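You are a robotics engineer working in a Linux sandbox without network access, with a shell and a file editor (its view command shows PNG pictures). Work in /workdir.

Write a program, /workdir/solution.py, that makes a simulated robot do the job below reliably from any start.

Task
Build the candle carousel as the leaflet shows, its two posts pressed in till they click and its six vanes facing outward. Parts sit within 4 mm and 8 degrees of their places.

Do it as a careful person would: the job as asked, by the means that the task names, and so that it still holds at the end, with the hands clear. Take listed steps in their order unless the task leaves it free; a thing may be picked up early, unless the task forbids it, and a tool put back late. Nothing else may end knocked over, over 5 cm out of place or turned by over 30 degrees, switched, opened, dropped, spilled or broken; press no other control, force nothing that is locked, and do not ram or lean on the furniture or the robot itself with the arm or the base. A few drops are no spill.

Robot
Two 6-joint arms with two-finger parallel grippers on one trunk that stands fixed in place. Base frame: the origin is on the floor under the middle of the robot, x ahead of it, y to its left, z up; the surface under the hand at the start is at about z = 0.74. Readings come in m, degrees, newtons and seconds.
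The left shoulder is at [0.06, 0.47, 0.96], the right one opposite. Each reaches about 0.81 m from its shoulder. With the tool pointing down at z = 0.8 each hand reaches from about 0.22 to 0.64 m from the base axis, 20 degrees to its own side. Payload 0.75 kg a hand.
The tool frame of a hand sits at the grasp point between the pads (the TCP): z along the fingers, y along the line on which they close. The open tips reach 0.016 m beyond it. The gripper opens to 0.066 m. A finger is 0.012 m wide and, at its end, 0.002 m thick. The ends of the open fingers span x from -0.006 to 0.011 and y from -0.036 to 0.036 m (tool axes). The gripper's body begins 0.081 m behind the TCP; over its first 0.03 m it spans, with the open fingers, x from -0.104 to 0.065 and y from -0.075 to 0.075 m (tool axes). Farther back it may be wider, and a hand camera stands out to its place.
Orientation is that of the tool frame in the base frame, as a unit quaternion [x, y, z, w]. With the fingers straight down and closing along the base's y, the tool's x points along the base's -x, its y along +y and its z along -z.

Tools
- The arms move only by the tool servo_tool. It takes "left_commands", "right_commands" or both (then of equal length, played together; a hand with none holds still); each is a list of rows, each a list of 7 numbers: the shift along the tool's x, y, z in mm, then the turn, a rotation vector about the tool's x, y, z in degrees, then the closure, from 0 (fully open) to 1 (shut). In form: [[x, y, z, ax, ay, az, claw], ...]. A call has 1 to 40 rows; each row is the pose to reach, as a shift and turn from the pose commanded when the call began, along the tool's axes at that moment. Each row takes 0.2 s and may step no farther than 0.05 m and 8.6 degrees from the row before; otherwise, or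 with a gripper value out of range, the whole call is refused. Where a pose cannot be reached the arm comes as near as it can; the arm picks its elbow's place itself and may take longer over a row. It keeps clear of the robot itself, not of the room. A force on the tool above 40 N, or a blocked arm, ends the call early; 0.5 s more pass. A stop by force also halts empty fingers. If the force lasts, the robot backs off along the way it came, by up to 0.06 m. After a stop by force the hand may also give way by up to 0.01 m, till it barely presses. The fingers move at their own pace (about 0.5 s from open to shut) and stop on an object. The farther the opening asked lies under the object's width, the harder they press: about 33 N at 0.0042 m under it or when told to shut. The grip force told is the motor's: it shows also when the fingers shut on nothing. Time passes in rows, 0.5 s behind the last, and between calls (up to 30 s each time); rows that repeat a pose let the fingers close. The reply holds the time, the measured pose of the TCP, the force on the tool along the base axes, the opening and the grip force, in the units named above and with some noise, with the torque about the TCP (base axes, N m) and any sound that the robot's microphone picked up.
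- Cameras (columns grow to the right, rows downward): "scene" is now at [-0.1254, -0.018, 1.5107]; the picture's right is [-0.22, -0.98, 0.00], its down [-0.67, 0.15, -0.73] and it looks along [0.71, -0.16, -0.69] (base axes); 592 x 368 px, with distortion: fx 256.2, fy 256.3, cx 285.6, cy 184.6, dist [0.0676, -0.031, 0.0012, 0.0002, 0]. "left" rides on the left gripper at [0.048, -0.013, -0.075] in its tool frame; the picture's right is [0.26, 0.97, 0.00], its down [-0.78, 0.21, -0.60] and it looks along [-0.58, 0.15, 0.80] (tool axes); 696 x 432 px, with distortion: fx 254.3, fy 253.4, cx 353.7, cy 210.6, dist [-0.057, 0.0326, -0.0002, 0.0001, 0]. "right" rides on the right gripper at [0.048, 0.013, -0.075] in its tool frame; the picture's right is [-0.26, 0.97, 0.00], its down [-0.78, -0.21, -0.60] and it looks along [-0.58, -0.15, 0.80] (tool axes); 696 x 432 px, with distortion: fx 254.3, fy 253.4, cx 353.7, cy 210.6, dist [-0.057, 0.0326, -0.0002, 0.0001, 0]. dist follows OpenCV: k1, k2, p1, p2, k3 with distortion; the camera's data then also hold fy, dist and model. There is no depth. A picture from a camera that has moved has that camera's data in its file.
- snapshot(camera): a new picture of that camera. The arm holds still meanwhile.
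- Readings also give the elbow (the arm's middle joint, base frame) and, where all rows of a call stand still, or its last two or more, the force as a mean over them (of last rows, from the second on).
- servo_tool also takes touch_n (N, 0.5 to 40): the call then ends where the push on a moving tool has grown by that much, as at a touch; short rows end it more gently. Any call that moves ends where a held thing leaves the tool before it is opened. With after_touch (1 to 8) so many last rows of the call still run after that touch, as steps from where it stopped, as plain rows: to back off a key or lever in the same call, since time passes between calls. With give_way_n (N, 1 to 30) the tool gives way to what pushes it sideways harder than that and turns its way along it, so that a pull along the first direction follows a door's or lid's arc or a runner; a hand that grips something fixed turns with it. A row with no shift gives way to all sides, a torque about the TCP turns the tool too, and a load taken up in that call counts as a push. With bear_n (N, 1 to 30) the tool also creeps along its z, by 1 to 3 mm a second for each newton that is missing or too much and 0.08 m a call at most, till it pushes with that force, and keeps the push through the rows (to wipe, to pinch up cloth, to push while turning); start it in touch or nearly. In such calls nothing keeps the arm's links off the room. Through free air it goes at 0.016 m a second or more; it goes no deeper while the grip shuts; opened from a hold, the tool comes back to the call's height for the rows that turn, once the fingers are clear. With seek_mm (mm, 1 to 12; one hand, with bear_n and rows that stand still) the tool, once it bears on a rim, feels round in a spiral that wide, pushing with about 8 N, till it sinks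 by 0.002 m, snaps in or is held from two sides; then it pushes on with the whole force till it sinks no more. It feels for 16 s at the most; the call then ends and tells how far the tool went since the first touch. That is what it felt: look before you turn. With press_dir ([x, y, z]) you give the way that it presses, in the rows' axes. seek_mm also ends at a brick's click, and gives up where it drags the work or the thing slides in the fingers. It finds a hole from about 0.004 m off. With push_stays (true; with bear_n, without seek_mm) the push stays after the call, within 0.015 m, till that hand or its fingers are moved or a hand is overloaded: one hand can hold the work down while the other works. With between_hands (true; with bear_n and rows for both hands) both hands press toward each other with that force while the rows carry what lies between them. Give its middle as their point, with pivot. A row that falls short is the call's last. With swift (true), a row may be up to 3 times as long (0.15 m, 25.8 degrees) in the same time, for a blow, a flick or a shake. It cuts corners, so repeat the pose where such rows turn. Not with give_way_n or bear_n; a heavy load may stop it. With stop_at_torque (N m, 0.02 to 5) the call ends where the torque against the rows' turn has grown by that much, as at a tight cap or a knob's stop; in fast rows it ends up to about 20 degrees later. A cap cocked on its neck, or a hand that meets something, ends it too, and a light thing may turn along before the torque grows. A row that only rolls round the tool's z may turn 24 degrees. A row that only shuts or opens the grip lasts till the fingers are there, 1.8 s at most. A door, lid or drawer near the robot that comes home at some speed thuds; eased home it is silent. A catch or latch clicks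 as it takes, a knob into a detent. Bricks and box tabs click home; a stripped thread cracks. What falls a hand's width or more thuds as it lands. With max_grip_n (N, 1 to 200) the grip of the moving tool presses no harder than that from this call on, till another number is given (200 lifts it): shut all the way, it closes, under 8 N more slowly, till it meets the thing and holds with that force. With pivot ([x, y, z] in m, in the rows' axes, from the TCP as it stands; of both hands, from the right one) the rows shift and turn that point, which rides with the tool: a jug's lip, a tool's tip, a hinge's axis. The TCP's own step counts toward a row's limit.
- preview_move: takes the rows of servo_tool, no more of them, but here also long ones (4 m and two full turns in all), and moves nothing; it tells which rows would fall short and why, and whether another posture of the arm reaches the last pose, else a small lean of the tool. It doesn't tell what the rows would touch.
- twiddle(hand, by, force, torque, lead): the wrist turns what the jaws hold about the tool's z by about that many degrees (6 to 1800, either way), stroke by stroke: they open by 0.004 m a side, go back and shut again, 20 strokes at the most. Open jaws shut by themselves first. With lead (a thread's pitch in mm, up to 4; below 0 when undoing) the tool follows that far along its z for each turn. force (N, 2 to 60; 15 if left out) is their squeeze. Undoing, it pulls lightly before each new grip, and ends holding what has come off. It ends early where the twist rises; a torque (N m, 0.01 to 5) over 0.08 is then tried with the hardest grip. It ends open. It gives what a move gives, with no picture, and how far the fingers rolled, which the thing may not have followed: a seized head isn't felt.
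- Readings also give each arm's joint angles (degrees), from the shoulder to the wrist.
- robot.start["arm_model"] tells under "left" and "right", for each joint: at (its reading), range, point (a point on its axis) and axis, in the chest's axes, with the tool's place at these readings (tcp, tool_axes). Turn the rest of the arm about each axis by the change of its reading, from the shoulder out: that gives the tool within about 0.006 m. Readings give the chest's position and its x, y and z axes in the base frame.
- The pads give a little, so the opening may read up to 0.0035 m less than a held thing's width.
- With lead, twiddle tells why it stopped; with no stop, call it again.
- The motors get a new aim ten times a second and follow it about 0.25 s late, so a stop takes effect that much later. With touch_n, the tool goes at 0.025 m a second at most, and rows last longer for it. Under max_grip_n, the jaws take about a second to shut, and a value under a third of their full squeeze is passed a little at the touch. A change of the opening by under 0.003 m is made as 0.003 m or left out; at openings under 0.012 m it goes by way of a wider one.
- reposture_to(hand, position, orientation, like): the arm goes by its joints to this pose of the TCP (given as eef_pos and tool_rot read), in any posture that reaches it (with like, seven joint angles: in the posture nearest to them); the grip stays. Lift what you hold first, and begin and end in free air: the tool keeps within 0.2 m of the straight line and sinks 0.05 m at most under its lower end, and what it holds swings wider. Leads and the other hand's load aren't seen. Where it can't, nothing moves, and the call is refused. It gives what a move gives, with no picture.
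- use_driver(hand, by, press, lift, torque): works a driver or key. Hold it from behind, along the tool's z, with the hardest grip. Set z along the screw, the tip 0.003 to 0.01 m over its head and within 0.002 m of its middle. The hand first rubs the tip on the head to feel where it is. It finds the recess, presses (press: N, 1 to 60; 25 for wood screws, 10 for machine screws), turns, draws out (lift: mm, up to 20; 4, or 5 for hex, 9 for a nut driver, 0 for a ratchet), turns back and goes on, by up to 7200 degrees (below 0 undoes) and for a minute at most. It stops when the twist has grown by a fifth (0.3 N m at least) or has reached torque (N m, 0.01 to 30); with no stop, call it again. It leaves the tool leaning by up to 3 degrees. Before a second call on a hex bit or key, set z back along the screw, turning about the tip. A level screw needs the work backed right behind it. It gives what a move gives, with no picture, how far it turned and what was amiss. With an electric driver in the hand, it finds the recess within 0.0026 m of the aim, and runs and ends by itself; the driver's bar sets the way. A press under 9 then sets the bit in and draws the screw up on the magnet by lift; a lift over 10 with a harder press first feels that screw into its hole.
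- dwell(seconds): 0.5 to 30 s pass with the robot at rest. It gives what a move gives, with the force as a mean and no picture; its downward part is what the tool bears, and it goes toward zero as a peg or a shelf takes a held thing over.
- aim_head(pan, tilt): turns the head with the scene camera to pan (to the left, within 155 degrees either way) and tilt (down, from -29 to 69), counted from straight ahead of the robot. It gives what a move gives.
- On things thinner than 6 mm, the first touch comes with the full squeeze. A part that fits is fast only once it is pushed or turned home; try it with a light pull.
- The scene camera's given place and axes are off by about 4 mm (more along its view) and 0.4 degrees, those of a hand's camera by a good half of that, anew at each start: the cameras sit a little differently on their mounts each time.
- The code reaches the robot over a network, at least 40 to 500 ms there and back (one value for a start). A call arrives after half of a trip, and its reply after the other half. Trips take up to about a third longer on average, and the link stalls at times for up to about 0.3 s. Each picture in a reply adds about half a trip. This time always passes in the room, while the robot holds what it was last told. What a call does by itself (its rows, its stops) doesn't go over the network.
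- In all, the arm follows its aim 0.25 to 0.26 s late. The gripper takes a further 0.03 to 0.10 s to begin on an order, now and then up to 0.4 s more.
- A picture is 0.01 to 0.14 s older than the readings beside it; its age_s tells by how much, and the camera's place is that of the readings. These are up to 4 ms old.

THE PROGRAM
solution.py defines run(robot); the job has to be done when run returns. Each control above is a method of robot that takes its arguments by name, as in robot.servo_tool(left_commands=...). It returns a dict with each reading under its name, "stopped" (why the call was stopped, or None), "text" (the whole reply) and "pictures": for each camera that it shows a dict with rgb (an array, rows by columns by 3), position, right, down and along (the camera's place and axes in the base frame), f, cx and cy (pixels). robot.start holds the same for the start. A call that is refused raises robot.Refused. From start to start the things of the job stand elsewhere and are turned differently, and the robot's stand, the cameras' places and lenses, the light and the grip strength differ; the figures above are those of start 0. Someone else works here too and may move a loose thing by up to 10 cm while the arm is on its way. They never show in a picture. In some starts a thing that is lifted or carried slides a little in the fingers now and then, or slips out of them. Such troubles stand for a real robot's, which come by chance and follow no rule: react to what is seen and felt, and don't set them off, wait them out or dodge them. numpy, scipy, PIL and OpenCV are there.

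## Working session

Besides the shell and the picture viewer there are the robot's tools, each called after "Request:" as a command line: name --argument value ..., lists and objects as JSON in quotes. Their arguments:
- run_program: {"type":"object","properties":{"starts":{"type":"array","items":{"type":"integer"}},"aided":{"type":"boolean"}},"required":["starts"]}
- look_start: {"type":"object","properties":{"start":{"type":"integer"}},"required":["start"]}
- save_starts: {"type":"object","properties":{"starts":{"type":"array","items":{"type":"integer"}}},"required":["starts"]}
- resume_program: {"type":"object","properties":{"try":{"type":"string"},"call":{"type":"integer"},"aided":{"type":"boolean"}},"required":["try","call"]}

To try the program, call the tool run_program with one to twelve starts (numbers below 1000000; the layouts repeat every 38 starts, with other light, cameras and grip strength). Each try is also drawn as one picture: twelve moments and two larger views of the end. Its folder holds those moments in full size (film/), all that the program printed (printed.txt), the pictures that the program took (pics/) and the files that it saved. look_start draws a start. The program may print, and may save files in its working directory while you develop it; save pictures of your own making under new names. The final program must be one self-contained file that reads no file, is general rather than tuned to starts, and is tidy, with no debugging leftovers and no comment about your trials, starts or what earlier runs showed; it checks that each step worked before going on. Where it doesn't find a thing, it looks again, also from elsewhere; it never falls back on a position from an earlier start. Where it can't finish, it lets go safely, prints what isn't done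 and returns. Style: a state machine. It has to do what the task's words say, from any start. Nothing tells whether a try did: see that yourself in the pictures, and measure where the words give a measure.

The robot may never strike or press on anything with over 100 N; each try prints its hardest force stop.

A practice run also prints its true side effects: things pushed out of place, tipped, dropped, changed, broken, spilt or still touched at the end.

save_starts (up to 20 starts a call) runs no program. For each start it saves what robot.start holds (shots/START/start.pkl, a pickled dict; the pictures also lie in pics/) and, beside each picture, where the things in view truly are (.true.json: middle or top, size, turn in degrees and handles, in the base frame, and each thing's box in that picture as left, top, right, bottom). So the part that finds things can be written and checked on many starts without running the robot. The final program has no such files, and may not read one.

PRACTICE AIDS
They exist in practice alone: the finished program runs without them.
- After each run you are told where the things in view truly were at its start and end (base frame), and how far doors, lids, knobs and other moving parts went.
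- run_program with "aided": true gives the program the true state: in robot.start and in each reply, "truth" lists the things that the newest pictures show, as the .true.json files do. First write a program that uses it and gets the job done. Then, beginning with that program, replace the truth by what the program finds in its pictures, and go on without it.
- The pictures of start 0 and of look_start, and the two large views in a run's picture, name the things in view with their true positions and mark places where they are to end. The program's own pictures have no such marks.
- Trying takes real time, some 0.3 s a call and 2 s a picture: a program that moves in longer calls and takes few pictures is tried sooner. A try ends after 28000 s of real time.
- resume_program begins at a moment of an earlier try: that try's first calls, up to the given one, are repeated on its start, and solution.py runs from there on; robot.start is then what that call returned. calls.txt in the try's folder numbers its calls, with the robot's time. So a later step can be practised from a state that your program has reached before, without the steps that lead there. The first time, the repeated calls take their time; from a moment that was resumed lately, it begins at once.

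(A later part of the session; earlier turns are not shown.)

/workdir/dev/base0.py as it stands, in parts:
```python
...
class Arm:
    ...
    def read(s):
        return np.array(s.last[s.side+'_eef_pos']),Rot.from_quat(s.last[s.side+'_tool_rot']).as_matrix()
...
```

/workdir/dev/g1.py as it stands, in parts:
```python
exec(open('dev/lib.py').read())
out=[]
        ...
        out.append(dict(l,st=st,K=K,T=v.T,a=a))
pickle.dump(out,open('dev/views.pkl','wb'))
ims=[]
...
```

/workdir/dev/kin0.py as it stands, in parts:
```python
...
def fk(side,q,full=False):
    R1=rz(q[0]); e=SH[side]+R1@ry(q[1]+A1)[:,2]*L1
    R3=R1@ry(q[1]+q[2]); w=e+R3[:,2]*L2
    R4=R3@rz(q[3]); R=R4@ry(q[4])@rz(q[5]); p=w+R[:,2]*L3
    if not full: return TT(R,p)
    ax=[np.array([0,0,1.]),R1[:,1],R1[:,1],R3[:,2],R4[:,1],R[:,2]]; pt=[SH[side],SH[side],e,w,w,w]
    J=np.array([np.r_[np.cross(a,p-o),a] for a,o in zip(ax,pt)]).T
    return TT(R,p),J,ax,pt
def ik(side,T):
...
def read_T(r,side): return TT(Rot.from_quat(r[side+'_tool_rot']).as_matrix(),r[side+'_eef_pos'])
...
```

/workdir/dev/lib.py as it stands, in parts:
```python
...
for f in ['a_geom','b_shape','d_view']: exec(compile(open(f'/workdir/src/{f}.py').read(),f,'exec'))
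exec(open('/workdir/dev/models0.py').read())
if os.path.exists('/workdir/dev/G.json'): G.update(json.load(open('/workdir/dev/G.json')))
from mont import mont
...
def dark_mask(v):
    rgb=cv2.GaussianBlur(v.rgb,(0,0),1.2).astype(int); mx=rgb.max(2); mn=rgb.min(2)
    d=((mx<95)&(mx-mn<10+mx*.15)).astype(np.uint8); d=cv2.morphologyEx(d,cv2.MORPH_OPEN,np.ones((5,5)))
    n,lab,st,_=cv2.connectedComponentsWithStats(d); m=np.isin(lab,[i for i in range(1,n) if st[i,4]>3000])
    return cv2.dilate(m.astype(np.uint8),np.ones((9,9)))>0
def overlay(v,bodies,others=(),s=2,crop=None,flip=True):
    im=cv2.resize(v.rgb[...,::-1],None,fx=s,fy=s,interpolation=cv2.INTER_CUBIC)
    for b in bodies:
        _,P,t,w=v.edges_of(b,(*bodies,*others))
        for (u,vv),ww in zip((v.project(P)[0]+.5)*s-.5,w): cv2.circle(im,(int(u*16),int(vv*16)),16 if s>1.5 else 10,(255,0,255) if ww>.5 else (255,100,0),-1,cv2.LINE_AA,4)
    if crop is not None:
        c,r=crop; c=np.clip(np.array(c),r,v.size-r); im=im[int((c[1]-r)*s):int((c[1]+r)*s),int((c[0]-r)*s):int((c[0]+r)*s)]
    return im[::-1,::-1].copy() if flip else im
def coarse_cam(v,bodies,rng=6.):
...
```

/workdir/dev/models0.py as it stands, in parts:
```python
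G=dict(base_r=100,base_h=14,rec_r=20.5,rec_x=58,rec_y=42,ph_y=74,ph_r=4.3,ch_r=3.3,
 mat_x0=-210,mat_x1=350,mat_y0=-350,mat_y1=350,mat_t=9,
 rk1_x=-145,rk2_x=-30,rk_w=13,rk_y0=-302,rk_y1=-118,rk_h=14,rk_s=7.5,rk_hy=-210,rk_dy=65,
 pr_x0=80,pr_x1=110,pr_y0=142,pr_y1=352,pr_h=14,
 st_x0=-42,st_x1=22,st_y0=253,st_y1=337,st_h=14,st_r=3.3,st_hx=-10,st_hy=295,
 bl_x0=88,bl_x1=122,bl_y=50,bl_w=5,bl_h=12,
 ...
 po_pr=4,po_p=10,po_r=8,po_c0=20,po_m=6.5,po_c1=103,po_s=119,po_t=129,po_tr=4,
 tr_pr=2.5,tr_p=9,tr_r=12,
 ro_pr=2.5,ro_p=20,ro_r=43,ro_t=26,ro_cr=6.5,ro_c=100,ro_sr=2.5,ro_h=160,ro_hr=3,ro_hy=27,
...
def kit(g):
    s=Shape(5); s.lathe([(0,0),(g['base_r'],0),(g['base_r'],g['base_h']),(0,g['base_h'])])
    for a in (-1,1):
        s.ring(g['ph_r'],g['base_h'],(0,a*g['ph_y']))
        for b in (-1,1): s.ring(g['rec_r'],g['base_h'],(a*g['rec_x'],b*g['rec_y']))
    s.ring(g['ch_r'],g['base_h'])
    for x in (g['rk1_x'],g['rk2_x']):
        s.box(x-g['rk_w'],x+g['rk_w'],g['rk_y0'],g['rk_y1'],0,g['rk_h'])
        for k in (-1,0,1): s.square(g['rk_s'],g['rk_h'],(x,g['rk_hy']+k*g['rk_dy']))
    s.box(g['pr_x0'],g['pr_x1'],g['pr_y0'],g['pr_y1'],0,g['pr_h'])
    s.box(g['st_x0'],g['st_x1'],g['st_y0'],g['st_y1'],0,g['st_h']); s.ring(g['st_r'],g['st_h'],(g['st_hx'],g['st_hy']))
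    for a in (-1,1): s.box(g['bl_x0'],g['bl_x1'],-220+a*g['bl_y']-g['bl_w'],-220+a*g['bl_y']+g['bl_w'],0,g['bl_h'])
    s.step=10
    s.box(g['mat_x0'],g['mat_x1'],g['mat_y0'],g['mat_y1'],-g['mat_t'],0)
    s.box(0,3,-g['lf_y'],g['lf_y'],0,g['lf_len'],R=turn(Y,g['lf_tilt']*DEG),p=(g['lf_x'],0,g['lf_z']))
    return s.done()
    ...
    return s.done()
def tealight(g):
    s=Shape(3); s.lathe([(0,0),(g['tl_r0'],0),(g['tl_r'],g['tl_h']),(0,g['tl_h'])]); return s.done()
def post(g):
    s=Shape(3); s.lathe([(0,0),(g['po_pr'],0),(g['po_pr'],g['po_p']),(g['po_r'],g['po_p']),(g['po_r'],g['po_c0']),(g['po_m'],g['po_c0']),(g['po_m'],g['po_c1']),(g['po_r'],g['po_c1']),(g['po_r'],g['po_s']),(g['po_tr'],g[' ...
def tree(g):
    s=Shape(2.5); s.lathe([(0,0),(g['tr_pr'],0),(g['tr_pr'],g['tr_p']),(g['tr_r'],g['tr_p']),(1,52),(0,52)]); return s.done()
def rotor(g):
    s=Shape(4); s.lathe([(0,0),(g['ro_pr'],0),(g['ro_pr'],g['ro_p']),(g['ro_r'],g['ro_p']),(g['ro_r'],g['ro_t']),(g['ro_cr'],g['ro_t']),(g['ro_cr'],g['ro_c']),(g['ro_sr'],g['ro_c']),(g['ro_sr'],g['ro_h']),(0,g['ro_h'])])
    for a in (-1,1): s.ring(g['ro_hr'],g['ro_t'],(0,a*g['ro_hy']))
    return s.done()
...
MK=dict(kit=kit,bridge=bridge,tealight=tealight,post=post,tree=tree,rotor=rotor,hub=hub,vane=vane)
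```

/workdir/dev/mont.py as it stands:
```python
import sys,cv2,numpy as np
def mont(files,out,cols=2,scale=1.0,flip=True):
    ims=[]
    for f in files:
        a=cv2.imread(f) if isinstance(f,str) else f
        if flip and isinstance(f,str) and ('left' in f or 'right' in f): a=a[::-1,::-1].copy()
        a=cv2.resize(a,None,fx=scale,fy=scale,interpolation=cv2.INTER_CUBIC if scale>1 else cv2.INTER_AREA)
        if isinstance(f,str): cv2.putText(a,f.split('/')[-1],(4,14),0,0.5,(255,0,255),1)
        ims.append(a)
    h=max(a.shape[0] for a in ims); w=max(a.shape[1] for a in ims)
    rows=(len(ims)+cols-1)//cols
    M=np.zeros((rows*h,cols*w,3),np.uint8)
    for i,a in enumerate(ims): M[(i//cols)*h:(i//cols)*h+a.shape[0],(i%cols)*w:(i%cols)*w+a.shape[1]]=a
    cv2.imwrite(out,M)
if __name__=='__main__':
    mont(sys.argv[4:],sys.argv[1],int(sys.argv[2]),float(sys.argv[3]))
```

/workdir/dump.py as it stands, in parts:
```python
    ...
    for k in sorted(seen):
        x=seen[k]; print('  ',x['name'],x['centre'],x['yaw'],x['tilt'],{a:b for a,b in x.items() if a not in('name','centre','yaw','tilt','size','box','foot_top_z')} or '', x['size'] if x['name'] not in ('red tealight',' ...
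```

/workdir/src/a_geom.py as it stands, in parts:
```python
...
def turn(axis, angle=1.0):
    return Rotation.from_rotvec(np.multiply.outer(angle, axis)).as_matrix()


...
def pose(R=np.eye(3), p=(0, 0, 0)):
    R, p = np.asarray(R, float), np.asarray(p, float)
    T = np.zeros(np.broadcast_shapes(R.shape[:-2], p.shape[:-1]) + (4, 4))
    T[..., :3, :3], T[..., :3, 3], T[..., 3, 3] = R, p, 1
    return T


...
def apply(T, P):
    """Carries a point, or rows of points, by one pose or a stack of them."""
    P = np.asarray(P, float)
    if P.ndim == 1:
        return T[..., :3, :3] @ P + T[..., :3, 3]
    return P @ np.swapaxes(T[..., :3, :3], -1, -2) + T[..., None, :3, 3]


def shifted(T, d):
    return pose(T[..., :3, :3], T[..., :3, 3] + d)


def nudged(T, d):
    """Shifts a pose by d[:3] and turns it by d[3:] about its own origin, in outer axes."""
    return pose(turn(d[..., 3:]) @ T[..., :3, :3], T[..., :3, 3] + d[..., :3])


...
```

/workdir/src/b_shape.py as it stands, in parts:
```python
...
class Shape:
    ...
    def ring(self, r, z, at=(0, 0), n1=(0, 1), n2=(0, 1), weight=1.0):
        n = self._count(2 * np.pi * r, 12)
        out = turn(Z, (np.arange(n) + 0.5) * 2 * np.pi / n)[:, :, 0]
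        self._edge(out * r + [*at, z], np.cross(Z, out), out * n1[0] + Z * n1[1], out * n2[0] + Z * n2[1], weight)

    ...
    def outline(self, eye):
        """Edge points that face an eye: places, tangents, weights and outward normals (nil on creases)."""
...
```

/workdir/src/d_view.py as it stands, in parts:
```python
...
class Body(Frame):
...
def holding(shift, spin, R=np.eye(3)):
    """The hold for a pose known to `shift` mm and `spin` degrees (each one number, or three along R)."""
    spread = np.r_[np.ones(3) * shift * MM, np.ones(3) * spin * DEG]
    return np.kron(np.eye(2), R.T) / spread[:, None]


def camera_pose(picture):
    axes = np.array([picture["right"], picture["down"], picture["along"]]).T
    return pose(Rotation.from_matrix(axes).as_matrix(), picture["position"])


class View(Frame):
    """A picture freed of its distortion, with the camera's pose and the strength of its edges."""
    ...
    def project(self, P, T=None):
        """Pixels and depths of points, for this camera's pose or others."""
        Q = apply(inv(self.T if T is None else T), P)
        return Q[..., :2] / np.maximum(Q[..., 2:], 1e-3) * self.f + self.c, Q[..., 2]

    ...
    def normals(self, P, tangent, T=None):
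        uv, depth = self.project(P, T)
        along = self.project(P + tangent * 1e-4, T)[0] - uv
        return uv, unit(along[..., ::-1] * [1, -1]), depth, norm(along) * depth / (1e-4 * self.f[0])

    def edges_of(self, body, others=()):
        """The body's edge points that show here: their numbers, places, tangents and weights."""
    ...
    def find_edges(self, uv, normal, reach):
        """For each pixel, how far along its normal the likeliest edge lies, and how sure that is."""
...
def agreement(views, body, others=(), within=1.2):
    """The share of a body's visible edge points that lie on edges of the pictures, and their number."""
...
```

View /workdir/pics/m.png

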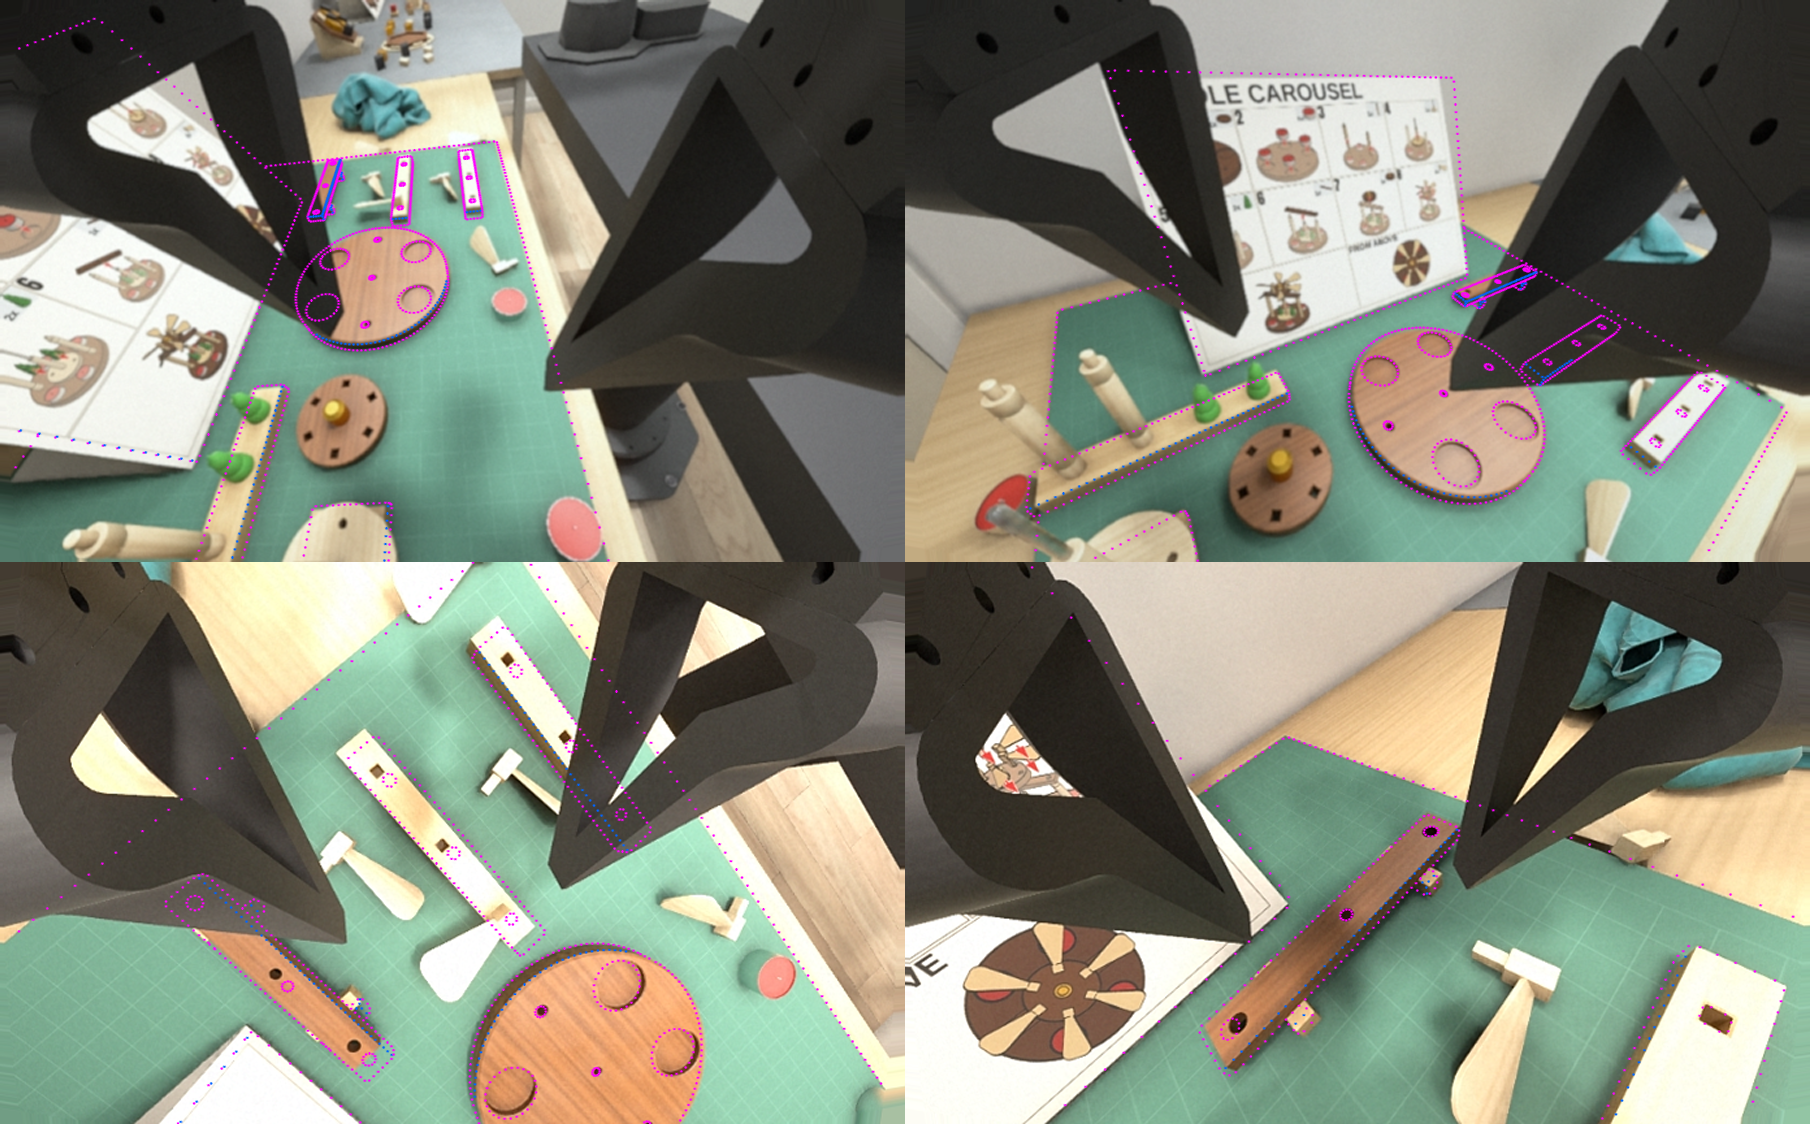

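```bash
cd /workdir; python3 - <<'E'
import re
s=open('dev/models0.py').read()
s=s.replace("G=dict(","G=dict(bx=0,by=0,")
s=s.replace("(0,g['base_h'])])\n","(0,g['base_h'])],at=(g['bx'],g['by']))\n")
s=s.replace("(0,a*g['ph_y']))","(g['bx'],g['by']+a*g['ph_y']))").replace("(a*g['rec_x'],b*g['rec_y'])","(g['bx']+a*g['rec_x'],g['by']+b*g['rec_y'])").replace("s.ring(g['ch_r'],g['base_h'])","s.ring(g['ch_r'],g['base_h'],(g['bx'],g['by']))")
open('dev/models0.py','w').write(s)
E
cat > dev/ba.py <<'E'
exec(open('dev/lib.py').read())
NAME={'red tealight':'tealight','carousel rotor':'rotor','little tree':'tree','bridge bar':'bridge','vane hub':'hub','carousel vane':'vane','carousel post':'post'}
def truth_things(st):
    seen={}
    for c in ['scene','left','right']:
        for x in json.load(open(f'shots/{st}/pics/000_{c}.true.json'))['things']: seen[(x['name'],tuple(x['centre']))]=x
    return list(seen.values())
def scene(st,K,S):
    B=[Body(S['kit'],K)]; B[0].kind='kit'
    for x in truth_things(st):
        k=NAME[x['name']]; c=np.array(x['centre'])
        if x['tilt']>3: continue
        h={'tealight':16,'rotor':160,'tree':52,'bridge':9,'hub':38,'post':129,'vane':36}[k]*MM
        p=c-Z*h/2; yaw=(x['yaw']+(90 if k=='bridge' else 0))*DEG
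        if k=='vane': p=p-X*.031
        if k in('tealight','rotor','hub','vane'): p[2]=.749
        if k=='bridge': p[2]=.761
        if k=='rotor': yaw=x['yaw']*DEG
        hold=holding([.4,.4,.1 if k in('tealight','rotor','hub','vane') else .4],[2,2,2] if k=='vane' else [.1,.1,1.])
        b=Body(S[k],pose(turn(Z,yaw),p),hold); b.kind=k; B.append(b)
        if k=='post': b=Body(S[k],pose(p=p-Y*.05),holding([.4,2,.4],.1)); b.kind=k; B.append(b)
    return B
def ba(V,BB,free_keys,reach,noise=2.):
    """V: views with .st ; BB: dict st->bodies"""
    S={k:f(G) for k,f in MK.items()}
    for B in BB.values():
        for b in B: b.shape=S[b.kind]
    keys=list(free_keys); dS={k:[] for k in MK}
    import inspect
    for i,key in enumerate(keys):
        g=dict(G); g[key]+=1e-4
        for k in MK:
            if KEYS[k] and key in KEYS[k]: dS[k].append((i,MK[k](g)))
    fr=[f for f in list(V)+[b for B in BB.values() for b in B] if f.hold is not None]
    n=len(keys); sl={id(f):np.arange(n+6*i,n+6*i+6) for i,f in enumerate(fr)}; N=n+6*len(fr)
    H=np.zeros((N,N)); g=np.zeros(N); H[range(n),range(n)]=1/3.**2
    for f in fr:
        s=sl[id(f)]; H[np.ix_(s,s)]=f.hold.T@f.hold; g[s]=f.hold.T@f.hold@gap(f.prior,f.T)
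    for v in V:
        for b in BB[v.st]:
            idx,P,t,w=v.edges_of(b,BB[v.st])
            if len(P)<3: continue
            uv,nn=v.normals(P,t)[:2]; off,sure=v.find_edges(uv,nn,reach); w=w*sure/(1+(off/(.3*reach))**2)/noise**2
            pull=v.pull(P,nn); eye=apply(inv(b.T),v.T[:3,3]); P0=b.shape.outline(eye)[0]
            cols=[];J=[]
            for i,s2 in dS[b.kind]:
                P1=s2.outline(eye)[0]
                if P1.shape==P0.shape: cols.append(i); J.append(np.sum((P1-P0)[idx]@b.T[:3,:3].T*pull,1)/1e-4)
            for f,sg in((v,-1),(b,1)):
                if f.hold is not None: cols+=list(sl[id(f)]); J+=list((sg*np.c_[pull,np.cross(P-f.T[:3,3],pull)]).T)
            J=np.array(J); H[np.ix_(cols,cols)]+=(J*w)@J.T; g[cols]+=J@(w*off)
    d=np.linalg.solve(H,g)
    for i,key in enumerate(keys): G[key]+=d[i]
    for f in fr: f.T=nudged(f.T,d[sl[id(f)]])
    sd=np.sqrt(np.diag(np.linalg.inv(H)))[:n]
    return dict(zip(keys,sd))
class Spy(dict):
    def __getitem__(s,k): s.used.add(k); return dict.__getitem__(s,k)
KEYS={}
for k,f in MK.items():
    sp=Spy(G); sp.used=set(); f(sp); KEYS[k]=sp.used
def load(sel=None):
    out=pickle.load(open('dev/views.pkl','rb')); S={k:f(G) for k,f in MK.items()}; V=[];BB={}
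    for l in out:
        if l['st'] not in BB: BB[l['st']]=scene(l['st'],l['K'],S)
        v=View(l['pic'],hold=holding(6,4)); v.free&=~dark_mask(v); v.T=l['T']; v.st=l['st']; v.l=l; V.append(v)
    if os.path.exists('dev/bodies.pkl'):
        for st,Ts in pickle.load(open('dev/bodies.pkl','rb')).items():
            for b,T in zip(BB[st],Ts): b.T=T
    return V,BB
def save(V,BB):
    for v in V: v.l['T']=v.T
    pickle.dump([v.l for v in V],open('dev/views.pkl','wb')); json.dump(G,open('dev/G.json','w'))
    pickle.dump({st:[b.T for b in B] for st,B in BB.items()},open('dev/bodies.pkl','wb'))
E
cat > dev/g2.py <<'E'
exec(open('dev/ba.py').read())
V,BB=load()
keys=sorted((KEYS['kit']|KEYS['bridge'])-{'rk_dy','br_l','rk_hy','mat_t','st_hx','st_hy'})
good=[v for v in V if v.l['a'][1]>400 and v.l['a'][0]>.62][::2]
print(len(good))
B2={st:[b for b in B if b.kind in('kit','bridge','tealight')] for st,B in BB.items()}
for r in (8,8,6,5,4,4,3,3): sd=ba(good,B2,keys,r)
print({k:round(G[k],1) for k in keys})
save(V,BB)
E
time python3 dev/g2.py
```

```text
55
{'base_h': np.float64(16.9), 'base_r': np.float64(96.4), 'bl_h': np.float64(12.6), 'bl_w': np.float64(5.4), 'bl_x0': np.float64(85.4), 'bl_x1': np.float64(124.1), 'bl_y': np.float64(50.0), 'br_c': np.float64(3.5), 'br_h': np.float64(8.8), 'br_r': np.float64(4.3), 'br_w': np.float64(12.1), 'br_y': np.float64(72.6), 'bx': np.float64(-5.1), 'by': np.float64(3.4), 'ch_r': np.float64(2.9), 'lf_len': np.float64(304.1), 'lf_tilt': np.float64(30.6), 'lf_x': np.float64(152.7), 'lf_y': np.float64(212.9), 'lf_z': np.float64(4.8), 'mat_x0': np.float64(-204.5), 'mat_x1': np.float64(355.0), 'mat_y0': np.float64(-345.0), 'mat_y1': np.float64(353.9), 'ph_r': np.float64(3.7), 'ph_y': np.float64(72.1), 'pr_h': np.float64(15.4), 'pr_x0': np.float64(79.4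), 'pr_x1': np.float64(111.9), 'pr_y0': np.float64(143.6), 'pr_y1': np.float64(349.3), 'rec_r': np.float64(20.2), 'rec_x': np.float64(58.2), 'rec_y': np.float64(40.7), 'rk1_x': np.float64(-145.3), 'rk2_x': np.float64(-30.3), 'rk_h': np.float64(15.7), 'rk_s': np.float64(7.2), 'rk_w': np.float64(12.0), 'rk_y0': np.float64(-300.2), 'rk_y1': np.float64(-121.0), 'st_h': np.float64(16.6), 'st_r': np.float64(4.1), 'st_x0': np.float64(-40.0), 'st_x1': np.float64(21.4), 'st_y0': np.float64(254.1), 'st_y1': np.float64(335.3)}
real	0m39.654s
user	0m57.489s
sys	0m3.533s
```

```bash
cd /workdir; cat > dev/g3.py <<'E'
exec(open('dev/ba.py').read())
for k in ['bx','bl_x0','bl_x1','lf_x','mat_x0','mat_x1','pr_x0','pr_x1','rk1_x','rk2_x','st_x0','st_x1','st_hx']: G[k]+=5
for k in ['by','mat_y0','mat_y1','pr_y0','pr_y1','rk_y0','rk_y1','rk_hy','st_y0','st_y1','st_hy']: G[k]-=3
out=pickle.load(open('dev/views.pkl','rb'))
for l in out: l['K']=shifted(l['K'],[-.005,.003,0])
pickle.dump(out,open('dev/views.pkl','wb')); os.remove('dev/bodies.pkl')
V,BB=load()
for v in V:
    B=[Body(b.shape,b.T) for b in BB[v.st] if b.kind in('kit','bridge','tealight')]
    v.T=v.prior.copy(); coarse_cam(v,B); fit([v],B,reaches=(12,10,8,6,4,3,3)); v.l['a']=agreement([v],B[0],B,1.5); v._strength={}
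print(np.sort([v.l['a'][0] for v in V])[::8])
save(V,BB)
E
sed -i "s/-220+a/-223+a/g" dev/models0.py; python3 dev/g3.py
cat > dev/g4.py <<'E'
exec(open('dev/ba.py').read())
V,BB=load()
keys=sorted(set().union(*KEYS.values())-{'rk_dy','br_l','rk_hy','st_hx','st_hy','po_t','ro_h','hu_t','po_pr','tr_pr','ro_pr'})
good=[v for v in V if v.l['a'][1]>250 and v.l['a'][0]>.66]
print(len(good))
for r in (6,6,5,4,4,3,3,2.5): sd=ba(good,BB,keys,r)
print(' '.join(f'{k}={G[k]:.1f}'+('?' if sd[k]>.5 else '') for k in keys))
save(V,BB)
E
time python3 dev/g4.py
cat > dev/show.py <<'E'
exec(open('dev/ba.py').read())
V,BB=load(); ims=[]
for kind in sys.argv[2:]:
    c=[]
    for v in V:
        if v.l['a'][0]<.66: continue
        for b in BB[v.st]:
            if b.kind==kind:
                m=apply(b.T,b.shape.middle); uv,d=v.project(m)
                if d>0.03 and v.at(v.free,uv,False): c.append((len(v.edges_of(b,BB[v.st])[0])/d,v,b,uv,d))
    c.sort(key=lambda x:-x[0])
    for _,v,b,uv,d in c[:12:3]:
        r=min(200,int(b.shape.radius/d*254*1.05)); ims.append(overlay(v,[b],BB[v.st],s=420/2/r,crop=(uv,r)))
mont(ims,sys.argv[1],4)
E
python3 dev/show.py pics/m.png post tree rotor hub
```

```text
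[0.38 0.65 0.68 0.71 0.74 0.77 0.78 0.79 0.8  0.81 0.82 0.83 0.84 0.84 0.85 0.85 0.86 0.86 0.87 0.88 0.88 0.89 0.9  0.9  0.91 0.91 0.92 0.93 0.93 0.96]
177
base_h=17.0 base_r=96.2 bl_h=11.5 bl_w=5.9 bl_x0=90.1 bl_x1=129.7 bl_y=49.9 br_c=3.4 br_h=8.7 br_r=4.2 br_w=12.1 br_y=71.9 bx=-0.3 by=1.5 ch_r=2.9 hu_h=15.1 hu_hr=33.0 hu_k=33.0 hu_kr=9.6 hu_r=42.6 hu_s=7.3 hu_tr=5.8 lf_len=301.4 lf_tilt=30.2 lf_x=156.9 lf_y=211.2 lf_z=5.0 mat_t=19.1? mat_x0=-199.6 mat_x1=358.2 mat_y0=-347.6 mat_y1=351.3 ph_r=3.8 ph_y=72.0 po_c0=20.4 po_c1=104.1 po_m=8.0 po_p=10.0? po_r=8.0 po_s=117.7 po_tr=3.9 pr_h=15.4 pr_x0=83.9 pr_x1=116.4 pr_y0=141.6 pr_y1=346.6 rec_r=20.1 rec_x=58.1 rec_y=40.7 rk1_x=-140.3 rk2_x=-25.3 rk_h=15.7 rk_s=7.2 rk_w=12.1 rk_y0=-303.1 rk_y1=-123.2 ro_c=99.2 ro_cr=7.0 ro_hr=4.8 ro_hy=28.6 ro_p=19.3 ro_r=43.1 ro_sr=2.9 ro_t=25.1 st_h=17.6 st_r=4.1? st_x0=-34.9 st_x1=25.0 st_y0=251.8 st_y1=331.8 tl_h=15.7 tl_r=19.0 tl_r0=18.9 tr_p=7.8 tr_r=12.3 va_bx=5.8 va_by=5.9 va_h=35.8 va_p=3.3? va_ph=14.0? va_pitch=25.1 va_t=0.6 va_w0=5.4 va_w1=18.5 va_w2=10.6 va_w3=16.6 va_x1=57.2 va_x2=67.9 va_x3=63.8 va_z=26.8
real	2m7.084s
user	3m44.074s
sys	0m4.197s
```

View /workdir/pics/m.png

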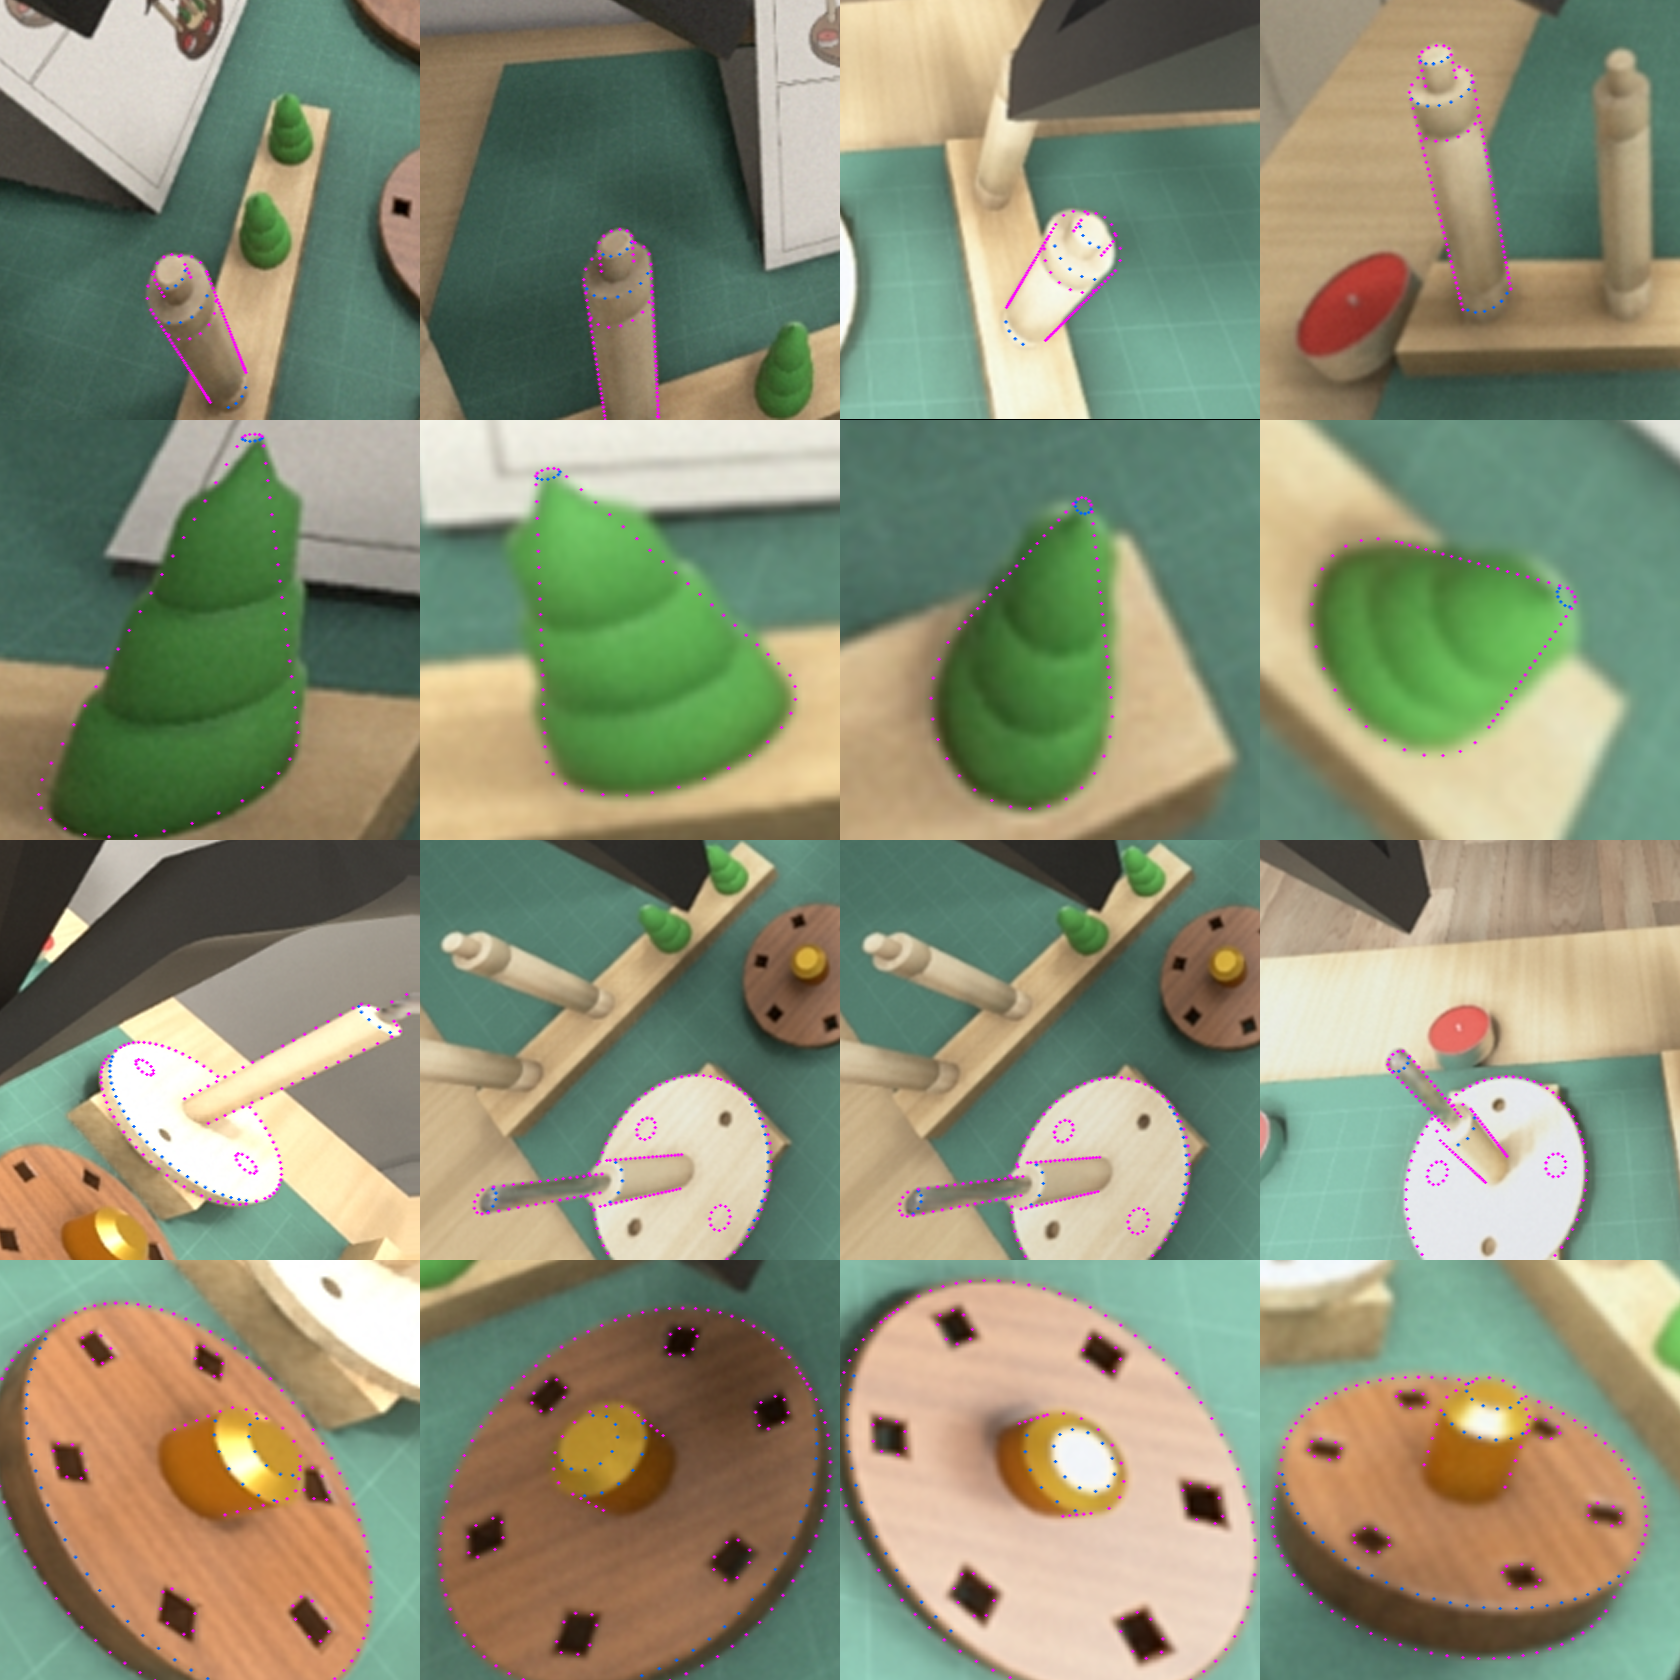

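```bash
cd /workdir; python3 - <<'E'
s=open('dev/models0.py').read()
s=s.replace("(g['tr_r'],g['tr_p']),(1,52),(0,52)]","(g['tr_r'],g['tr_p']),(g['tr_r1'],g['tr_z1']),(g['tr_r2'],g['tr_z1']),(g['tr_r3'],g['tr_z2']),(g['tr_r4'],g['tr_z2']),(g['tr_r5'],g['tr_z3']),(.3,52),(0,52)]")
s=s.replace("tr_r=12,","tr_r=12,tr_r1=9,tr_z1=20,tr_r2=10,tr_r3=6.8,tr_z2=32,tr_r4=7.6,tr_r5=4.5,tr_z3=45,")
s=s.replace("(0,a*g['ro_hy'])","(a*g['ro_hy'],0)").replace("-223+a","-225+a")
s=s.replace("(g['po_r'],g['po_c0']),(g['po_m'],g['po_c0']),(g['po_m'],g['po_c1']),(g['po_r'],g['po_c1']),","")
open('dev/models0.py','w').write(s)
E
cat > dev/g5.py <<'E'
exec(open('dev/ba.py').read())
for k in ['by','mat_y0','mat_y1','pr_y0','pr_y1','rk_y0','rk_y1','rk_hy','st_y0','st_y1','st_hy']: G[k]-=2
G.update(ro_hr=3,ro_hy=28,mat_t=9,bx=0,by=0,va_t=1.2,va_h=36)
out=pickle.load(open('dev/views.pkl','rb'))
for l in out: l['K']=shifted(l['K'],[0,.002,0])
pickle.dump(out,open('dev/views.pkl','wb'))
b=pickle.load(open('dev/bodies.pkl','rb'))
for st in b: b[st][0]=shifted(b[st][0],[0,.002,0])
pickle.dump(b,open('dev/bodies.pkl','wb'))
V,BB=load()
keys=sorted(set().union(*KEYS.values())-{'rk_dy','br_l','rk_hy','st_hx','st_hy','po_t','ro_h','hu_t','po_pr','tr_pr','ro_pr','mat_t','bx','by','po_p','va_p','va_ph'})
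good=[v for v in V if v.l['a'][1]>200 and v.l['a'][0]>.66]
for r in (5,4,4,3,3,2.5,2.5,2): sd=ba(good,BB,keys,r)
print(' '.join(f'{k}={G[k]:.1f}'+('?' if sd[k]>.5 else '') for k in keys))
for v in V:
    B=[Body(b.shape,b.T) for b in BB[v.st]]
    fit([v],B,reaches=(4,3,2,2)); v.l['a']=agreement([v],B[0],B,1.2); v.l['spread']=v.spread
save(V,BB)
E
OMP_NUM_THREADS=1 python3 dev/g5.py
cat > dev/an2.py <<'E'
exec(open('dev/lib.py').read())
import kin0
out=pickle.load(open('dev/views.pkl','rb'))
def tau_g(a,q):
    T,J,ax,pt=kin0.fk(a,q,True); e,w=pt[2],pt[3]
    masses=[(1,.8,(pt[1]+e)/2),(2,.75,(e+w)/2),(5,.7,w+T[:3,2]*.08-T[:3,0]*.01)]
    return np.array([sum(m*9.81*ax[j]@np.cross(c-pt[j],-Z) for k,m,c in masses if j<=k) for j in range(6)])
for st in (2,4,6):
  for a in ('left','right'):
    L=[l for l in out if l['st']==st and l['cam']==a and l['a'][0]>.66 and np.sqrt(np.trace(l['spread'][:3,:3]))<.0012]
    A=[];b=[];dq=[];ex=[]
    for l in L:
        Tr=kin0.read_T(l['r'],a); q=kin0.ik(a,Tr); Tc=camera_pose(l['pic']); J=kin0.fk(a,q,True)[1].copy()
        J[:3]+=np.cross(J[3:].T,Tc[:3,3]-Tr[:3,3]).T
        d=gap(l['T'],Tc); tg=tau_g(a,q); e=kin0.ik(a,l['cmd'][a])-q
        dq.append(np.linalg.solve(J,d)/DEG); ex.append(np.r_[tg[1:5],e/DEG])
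        M=np.kron(np.eye(2),Tc[:3,:3])
        A.append(np.c_[J*DEG,M*([MM]*3+[DEG]*3),(J*tg)[:,1:5]*DEG,J*e]); b.append(d)
    W=1/np.array([.7*MM]*3+[.15*DEG]*3)
    if st==2 and a=='left':
        for x,y in zip(dq,ex): print(x,y)
    for n in (12,16,22):
        AA=np.vstack([x[:,:n]*W[:,None] for x in A]); bb=np.concatenate([x*W for x in b])
        pr=np.r_[[1/3]*6,[1/1.5]*3,[1/.15]*3,[1/2]*4,[1/1]*6][:n]
        x=np.linalg.solve(AA.T@AA+np.diag(pr**2),AA.T@bb); r=(bb-AA@x).reshape(-1,6)/W/([MM]*3+[DEG]*3)
        print(st,a,len(L),n,'rms',np.sqrt((r**2).mean(0)),x if n>12 else '')
E
python3 dev/an2.py
```

```text
base_h=17.0 base_r=96.3 bl_h=11.5 bl_w=5.9 bl_x0=90.6 bl_x1=130.1 bl_y=50.0 br_c=3.4 br_h=8.7 br_r=4.1 br_w=12.1 br_y=72.0 ch_r=2.9 hu_h=15.2 hu_hr=33.0 hu_k=33.2 hu_kr=9.6 hu_r=42.6 hu_s=7.3 hu_tr=5.9 lf_len=300.3 lf_tilt=29.9 lf_x=156.9 lf_y=210.1 lf_z=5.5 mat_x0=-199.4 mat_x1=358.5 mat_y0=-349.5 mat_y1=349.8 ph_r=3.8 ph_y=72.1 po_r=8.0 po_s=117.7 po_tr=3.9 pr_h=15.4 pr_x0=84.1 pr_x1=116.6 pr_y0=140.2 pr_y1=345.1 rec_r=20.2 rec_x=58.1 rec_y=40.7 rk1_x=-140.0 rk2_x=-24.9 rk_h=15.6 rk_s=7.2 rk_w=12.1 rk_y0=-305.0 rk_y1=-125.0 ro_c=99.2 ro_cr=7.0 ro_hr=2.9 ro_hy=29.1 ro_p=19.1 ro_r=43.0 ro_sr=2.9 ro_t=25.3 st_h=17.6 st_r=4.1? st_x0=-34.8 st_x1=25.1 st_y0=250.3 st_y1=330.2 tl_h=15.7 tl_r=19.0 tl_r0=18.8 tr_p=7.7 tr_r=11.7 tr_r1=9.7 tr_r2=9.6 tr_r3=7.2 tr_r4=7.1 tr_r5=5.9 tr_z1=20.7 tr_z2=33.8 tr_z3=42.5 va_bx=5.8 va_by=5.9 va_h=35.8 va_pitch=25.5 va_t=0.7 va_w0=5.4 va_w1=18.4 va_w2=10.7 va_w3=16.7 va_x1=57.2 va_x2=68.0 va_x3=63.8 va_z=27.0
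[-0.29  1.82 -3.49  1.17  3.13  0.83] [ 7.35  3.17 -0.05  0.   -0.12 -1.72  0.35  0.01 -0.73 -0.1 ]
[-0.29  1.93 -3.73  1.16  3.27  0.83] [ 7.35  3.17 -0.05  0.01 -0.15 -1.43  0.1  -0.15 -0.75 -0.15]
[-0.28  1.86 -3.54  1.13  3.13  0.85] [ 7.35  3.17 -0.04  0.01 -0.2  -2.27  0.93 -0.02 -0.85  0.09]
[ 0.01  0.45 -0.64  0.63  1.63  1.27] [ 3.98  3.2   0.06  0.1   0.09 -0.27  0.6  -0.14 -1.41  0.29]
[-0.01  0.73 -1.63  0.8   2.22  1.36] [ 7.89  3.3  -0.14  0.25 -0.08  0.23  0.77  0.09 -1.57 -0.28]
[-0.24  0.65 -0.98  0.81  1.72  1.03] [ 3.72  3.25  0.01  0.34  0.23  0.63  0.86 -0.48 -1.41  0.66]
[ 0.18  0.86 -1.88  1.13  2.7   1.2 ] [ 6.91  2.86 -0.06  0.02  0.19  0.44  0.57 -0.25 -1.14  0.  ]
[ 0.17  0.8  -1.79  1.14  2.71  1.19] [ 6.9   2.85 -0.06  0.02  0.06 -0.11  0.59 -0.19 -0.41  0.18]
[ 0.17  0.78 -1.77  1.15  2.69  1.18] [ 6.94  2.81 -0.06  0.01  0.13  0.43 -0.37  0.1  -0.82  0.14]
[ 0.03  0.68 -1.14  0.82  1.83  1.33] [ 4.56  3.31 -0.09  0.3   0.15  0.11  0.94  0.19 -1.51 -0.16]
[-0.18  0.78 -1.4   0.63  2.16  1.01] [ 6.56  3.28  0.1   0.15  0.1  -0.27  1.93 -0.09 -1.78  0.28]
[-0.03  0.56 -0.87  0.65  1.66  1.33] [ 4.31  3.31  0.03  0.31  0.06  0.67  0.73 -0.27 -1.48  0.19]
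[-0.06  0.56 -0.87  0.67  1.68  1.28] [ 4.29  3.3   0.04  0.3   0.01  0.31  0.69 -0.27 -0.68  0.35]
[-0.02  0.56 -0.84  0.66  1.65  1.33] [ 4.34  3.3   0.04  0.3   0.07  0.36  0.12  0.2  -1.52 -0.13]
[-0.05  0.6  -1.32  0.84  2.09  1.07] [ 6.96  3.24  0.05  0.26  0.18  0.43  0.97 -0.27 -1.54  0.45]
[-0.07  0.7  -1.19  0.72  1.89  1.14] [ 5.02  3.36  0.03  0.24 -0.03  0.47  0.92 -0.19 -1.26  0.25]
[-0.06  0.67 -1.09  0.73  1.78  1.18] [ 5.02  3.36  0.03  0.24  0.06  0.23  0.5  -0.15 -0.54  0.14]
[-0.06  0.63 -1.09  0.73  1.84  1.16] [ 5.06  3.33  0.03  0.22  0.13  0.63  0.63 -0.22 -0.87  0.23]
[-0.07  1.03 -1.92  0.89  2.3   1.04] [ 6.46  3.37  0.01  0.2   0.14 -0.33  1.57 -0.51 -1.56  0.61]
[-0.28  1.14 -2.03  1.07  2.3   0.86] [ 6.08  3.21 -0.06  0.08 -0.04 -1.43  1.66  0.24 -1.7  -0.3 ]
[-0.26  0.68 -0.84  0.92  1.52  0.93] [ 2.38  3.29 -0.05  0.36  0.12  0.57  1.28  0.43 -1.56 -0.22]
[ 0.07  0.57 -1.29  0.52  2.37  1.31] [ 7.31  3.06  0.07  0.1  -0.23  0.66  0.19  0.1  -1.02 -0.4 ]
[ 0.07  0.28 -0.44 -0.06  1.4   2.  ] [ 5.44  2.88 -0.04  0.28 -0.02  0.55  0.64  1.02 -1.04 -1.24]
[ 0.07  0.3  -0.48 -0.09  1.4   2.07] [ 5.47  2.85 -0.03  0.28 -0.12  0.52  0.52  1.21 -1.29 -1.29]
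[ 0.07  0.29 -0.45 -0.07  1.41  2.04] [ 5.47  2.85 -0.03  0.28 -0.13  0.07  0.2   1.53 -0.91 -1.5 ]
[-0.11  0.83 -1.77  0.89  2.29  1.06] [ 7.26  3.1  -0.01  0.07  0.16  0.51  0.42 -0.36 -0.94  0.13]
[ 0.45  0.23 -0.65 -0.53  1.95  2.82] [ 6.24  2.85 -0.07  0.18 -0.05  0.76 -0.03  0.04 -1.   -0.15]
[-0.28  0.63 -1.06  0.76  1.88  0.86] [ 4.93  3.27  0.17  0.19 -0.01 -0.34  0.89 -0.25 -1.26  0.23]
[-0.25  0.69 -1.24  0.84  1.91  1.02] [ 5.42  3.29 -0.03  0.3  -0.19  0.59  1.    0.81 -1.74 -0.87]
[-0.25  0.7  -1.2   0.82  1.85  1.03] [ 5.42  3.28 -0.04  0.3   0.23 -0.32  0.47  0.09 -1.05  0.07]
[-0.23  0.7  -1.3   0.82  1.96  1.06] [ 5.42  3.29 -0.04  0.3  -0.14  0.49  0.18  0.13 -1.04 -0.38]
[-0.01  0.91 -1.09  1.21  2.06  0.76] [ 4.19  3.35  0.19  0.2   0.11  0.12  0.88 -1.38 -1.09  1.54]
2 left 32 12 rms [0.72 1.11 1.1  0.1  0.09 0.08] 
2 left 32 16 rms [0.64 1.19 0.44 0.11 0.1  0.07] [ 0.04  1.45 -1.56  0.81  1.86  1.21 -1.76  1.46 -2.05 -0.26 -0.09 -0.05 -0.09  0.14 -0.13 -0.46]
2 left 32 22 rms [0.65 1.16 0.44 0.11 0.1  0.08] [ 0.04  1.47 -1.54  0.81  1.92  1.21 -1.75  1.42 -2.05 -0.25 -0.09 -0.05 -0.09  0.13 -0.29 -0.37  0.08 -0.02 -0.01 -0.02  0.06  0.02]
2 right 39 12 rms [0.41 0.51 0.67 0.17 0.11 0.14] 
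2 right 39 16 rms [0.39 0.44 0.7  0.14 0.13 0.12] [ 1.02  0.38 -0.02 -3.34  0.39  0.76  2.6  -2.11 -0.25 -0.08  0.01 -0.02  0.03 -0.2  -0.48  0.64]
2 right 39 22 rms [0.38 0.44 0.68 0.14 0.12 0.12] [ 1.02  0.4  -0.09 -3.34  0.27  0.77  2.56 -2.01 -0.41 -0.07  0.01 -0.02  0.03 -0.16 -0.62  0.37  0.06  0.01 -0.08  0.05 -0.1   0.08]
4 left 29 12 rms [1.33 1.65 2.1  0.16 0.16 0.17] 
4 left 29 16 rms [1.29 1.69 0.88 0.17 0.21 0.13] [-0.72  3.63 -2.18  4.06  3.43  3.85 -0.94  3.19 -2.01  0.07 -0.06 -0.01 -0.18 -0.16 -0.63 -0.67]
4 left 29 22 rms [1.26 1.68 0.89 0.14 0.19 0.13] [-0.72  3.57 -2.59  4.07  3.5   3.83 -0.99  2.75 -1.45  0.02 -0.06 -0.01 -0.18 -0.03 -0.84 -0.58 -0.06 -0.03 -0.1  -0.3  -0.05 -0.28]
4 right 37 12 rms [0.89 1.49 1.09 0.12 0.23 0.12] 
4 right 37 16 rms [0.75 1.5  0.47 0.15 0.18 0.09] [-1.29  2.12 -1.77  1.97  2.63  0.06 -0.97 -0.05 -3.82 -0.17 -0.12 -0.08 -0.15  0.11 -0.93  0.11]
4 right 37 22 rms [0.75 1.37 0.41 0.15 0.14 0.11] [-1.3   1.96 -1.86  1.94  2.75  0.05 -0.85 -0.51 -3.19 -0.16 -0.1  -0.06 -0.13  0.14 -0.91  0.3   0.18 -0.04 -0.05 -0.26  0.03 -0.3 ]
6 left 28 12 rms [0.67 0.61 0.4  0.13 0.11 0.1 ] 
6 left 28 16 rms [0.69 0.54 0.31 0.13 0.1  0.1 ] [ 1.78 -0.49  2.67 -4.43 -0.39  0.52  0.2   0.08 -2.85 -0.04  0.05  0.03  0.01 -0.6  -0.08  0.75]
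6 left 28 22 rms [0.66 0.52 0.26 0.12 0.11 0.1 ] [ 1.79 -0.46  2.98 -4.45 -0.48  0.54  0.17  0.16 -2.92 -0.04  0.05  0.03  0.01 -0.69 -0.12  0.73 -0.04 -0.01 -0.04  0.06 -0.07  0.08]
6 right 28 12 rms [0.53 0.45 0.34 0.09 0.1  0.06] 
6 right 28 16 rms [0.52 0.45 0.32 0.08 0.1  0.06] [ 0.49  0.24  0.08 -1.22  0.12 -2.48  2.87 -0.55  2.59 -0.17  0.04 -0.01  0.   -0.13  0.14  0.12]
6 right 28 22 rms [0.52 0.45 0.3  0.08 0.09 0.06] [ 0.49  0.21  0.07 -1.22  0.16 -2.48  2.86 -0.54  2.55 -0.17  0.04 -0.01  0.01 -0.13  0.11  0.2   0.03  0.02  0.04  0.01  0.06  0.01]
```

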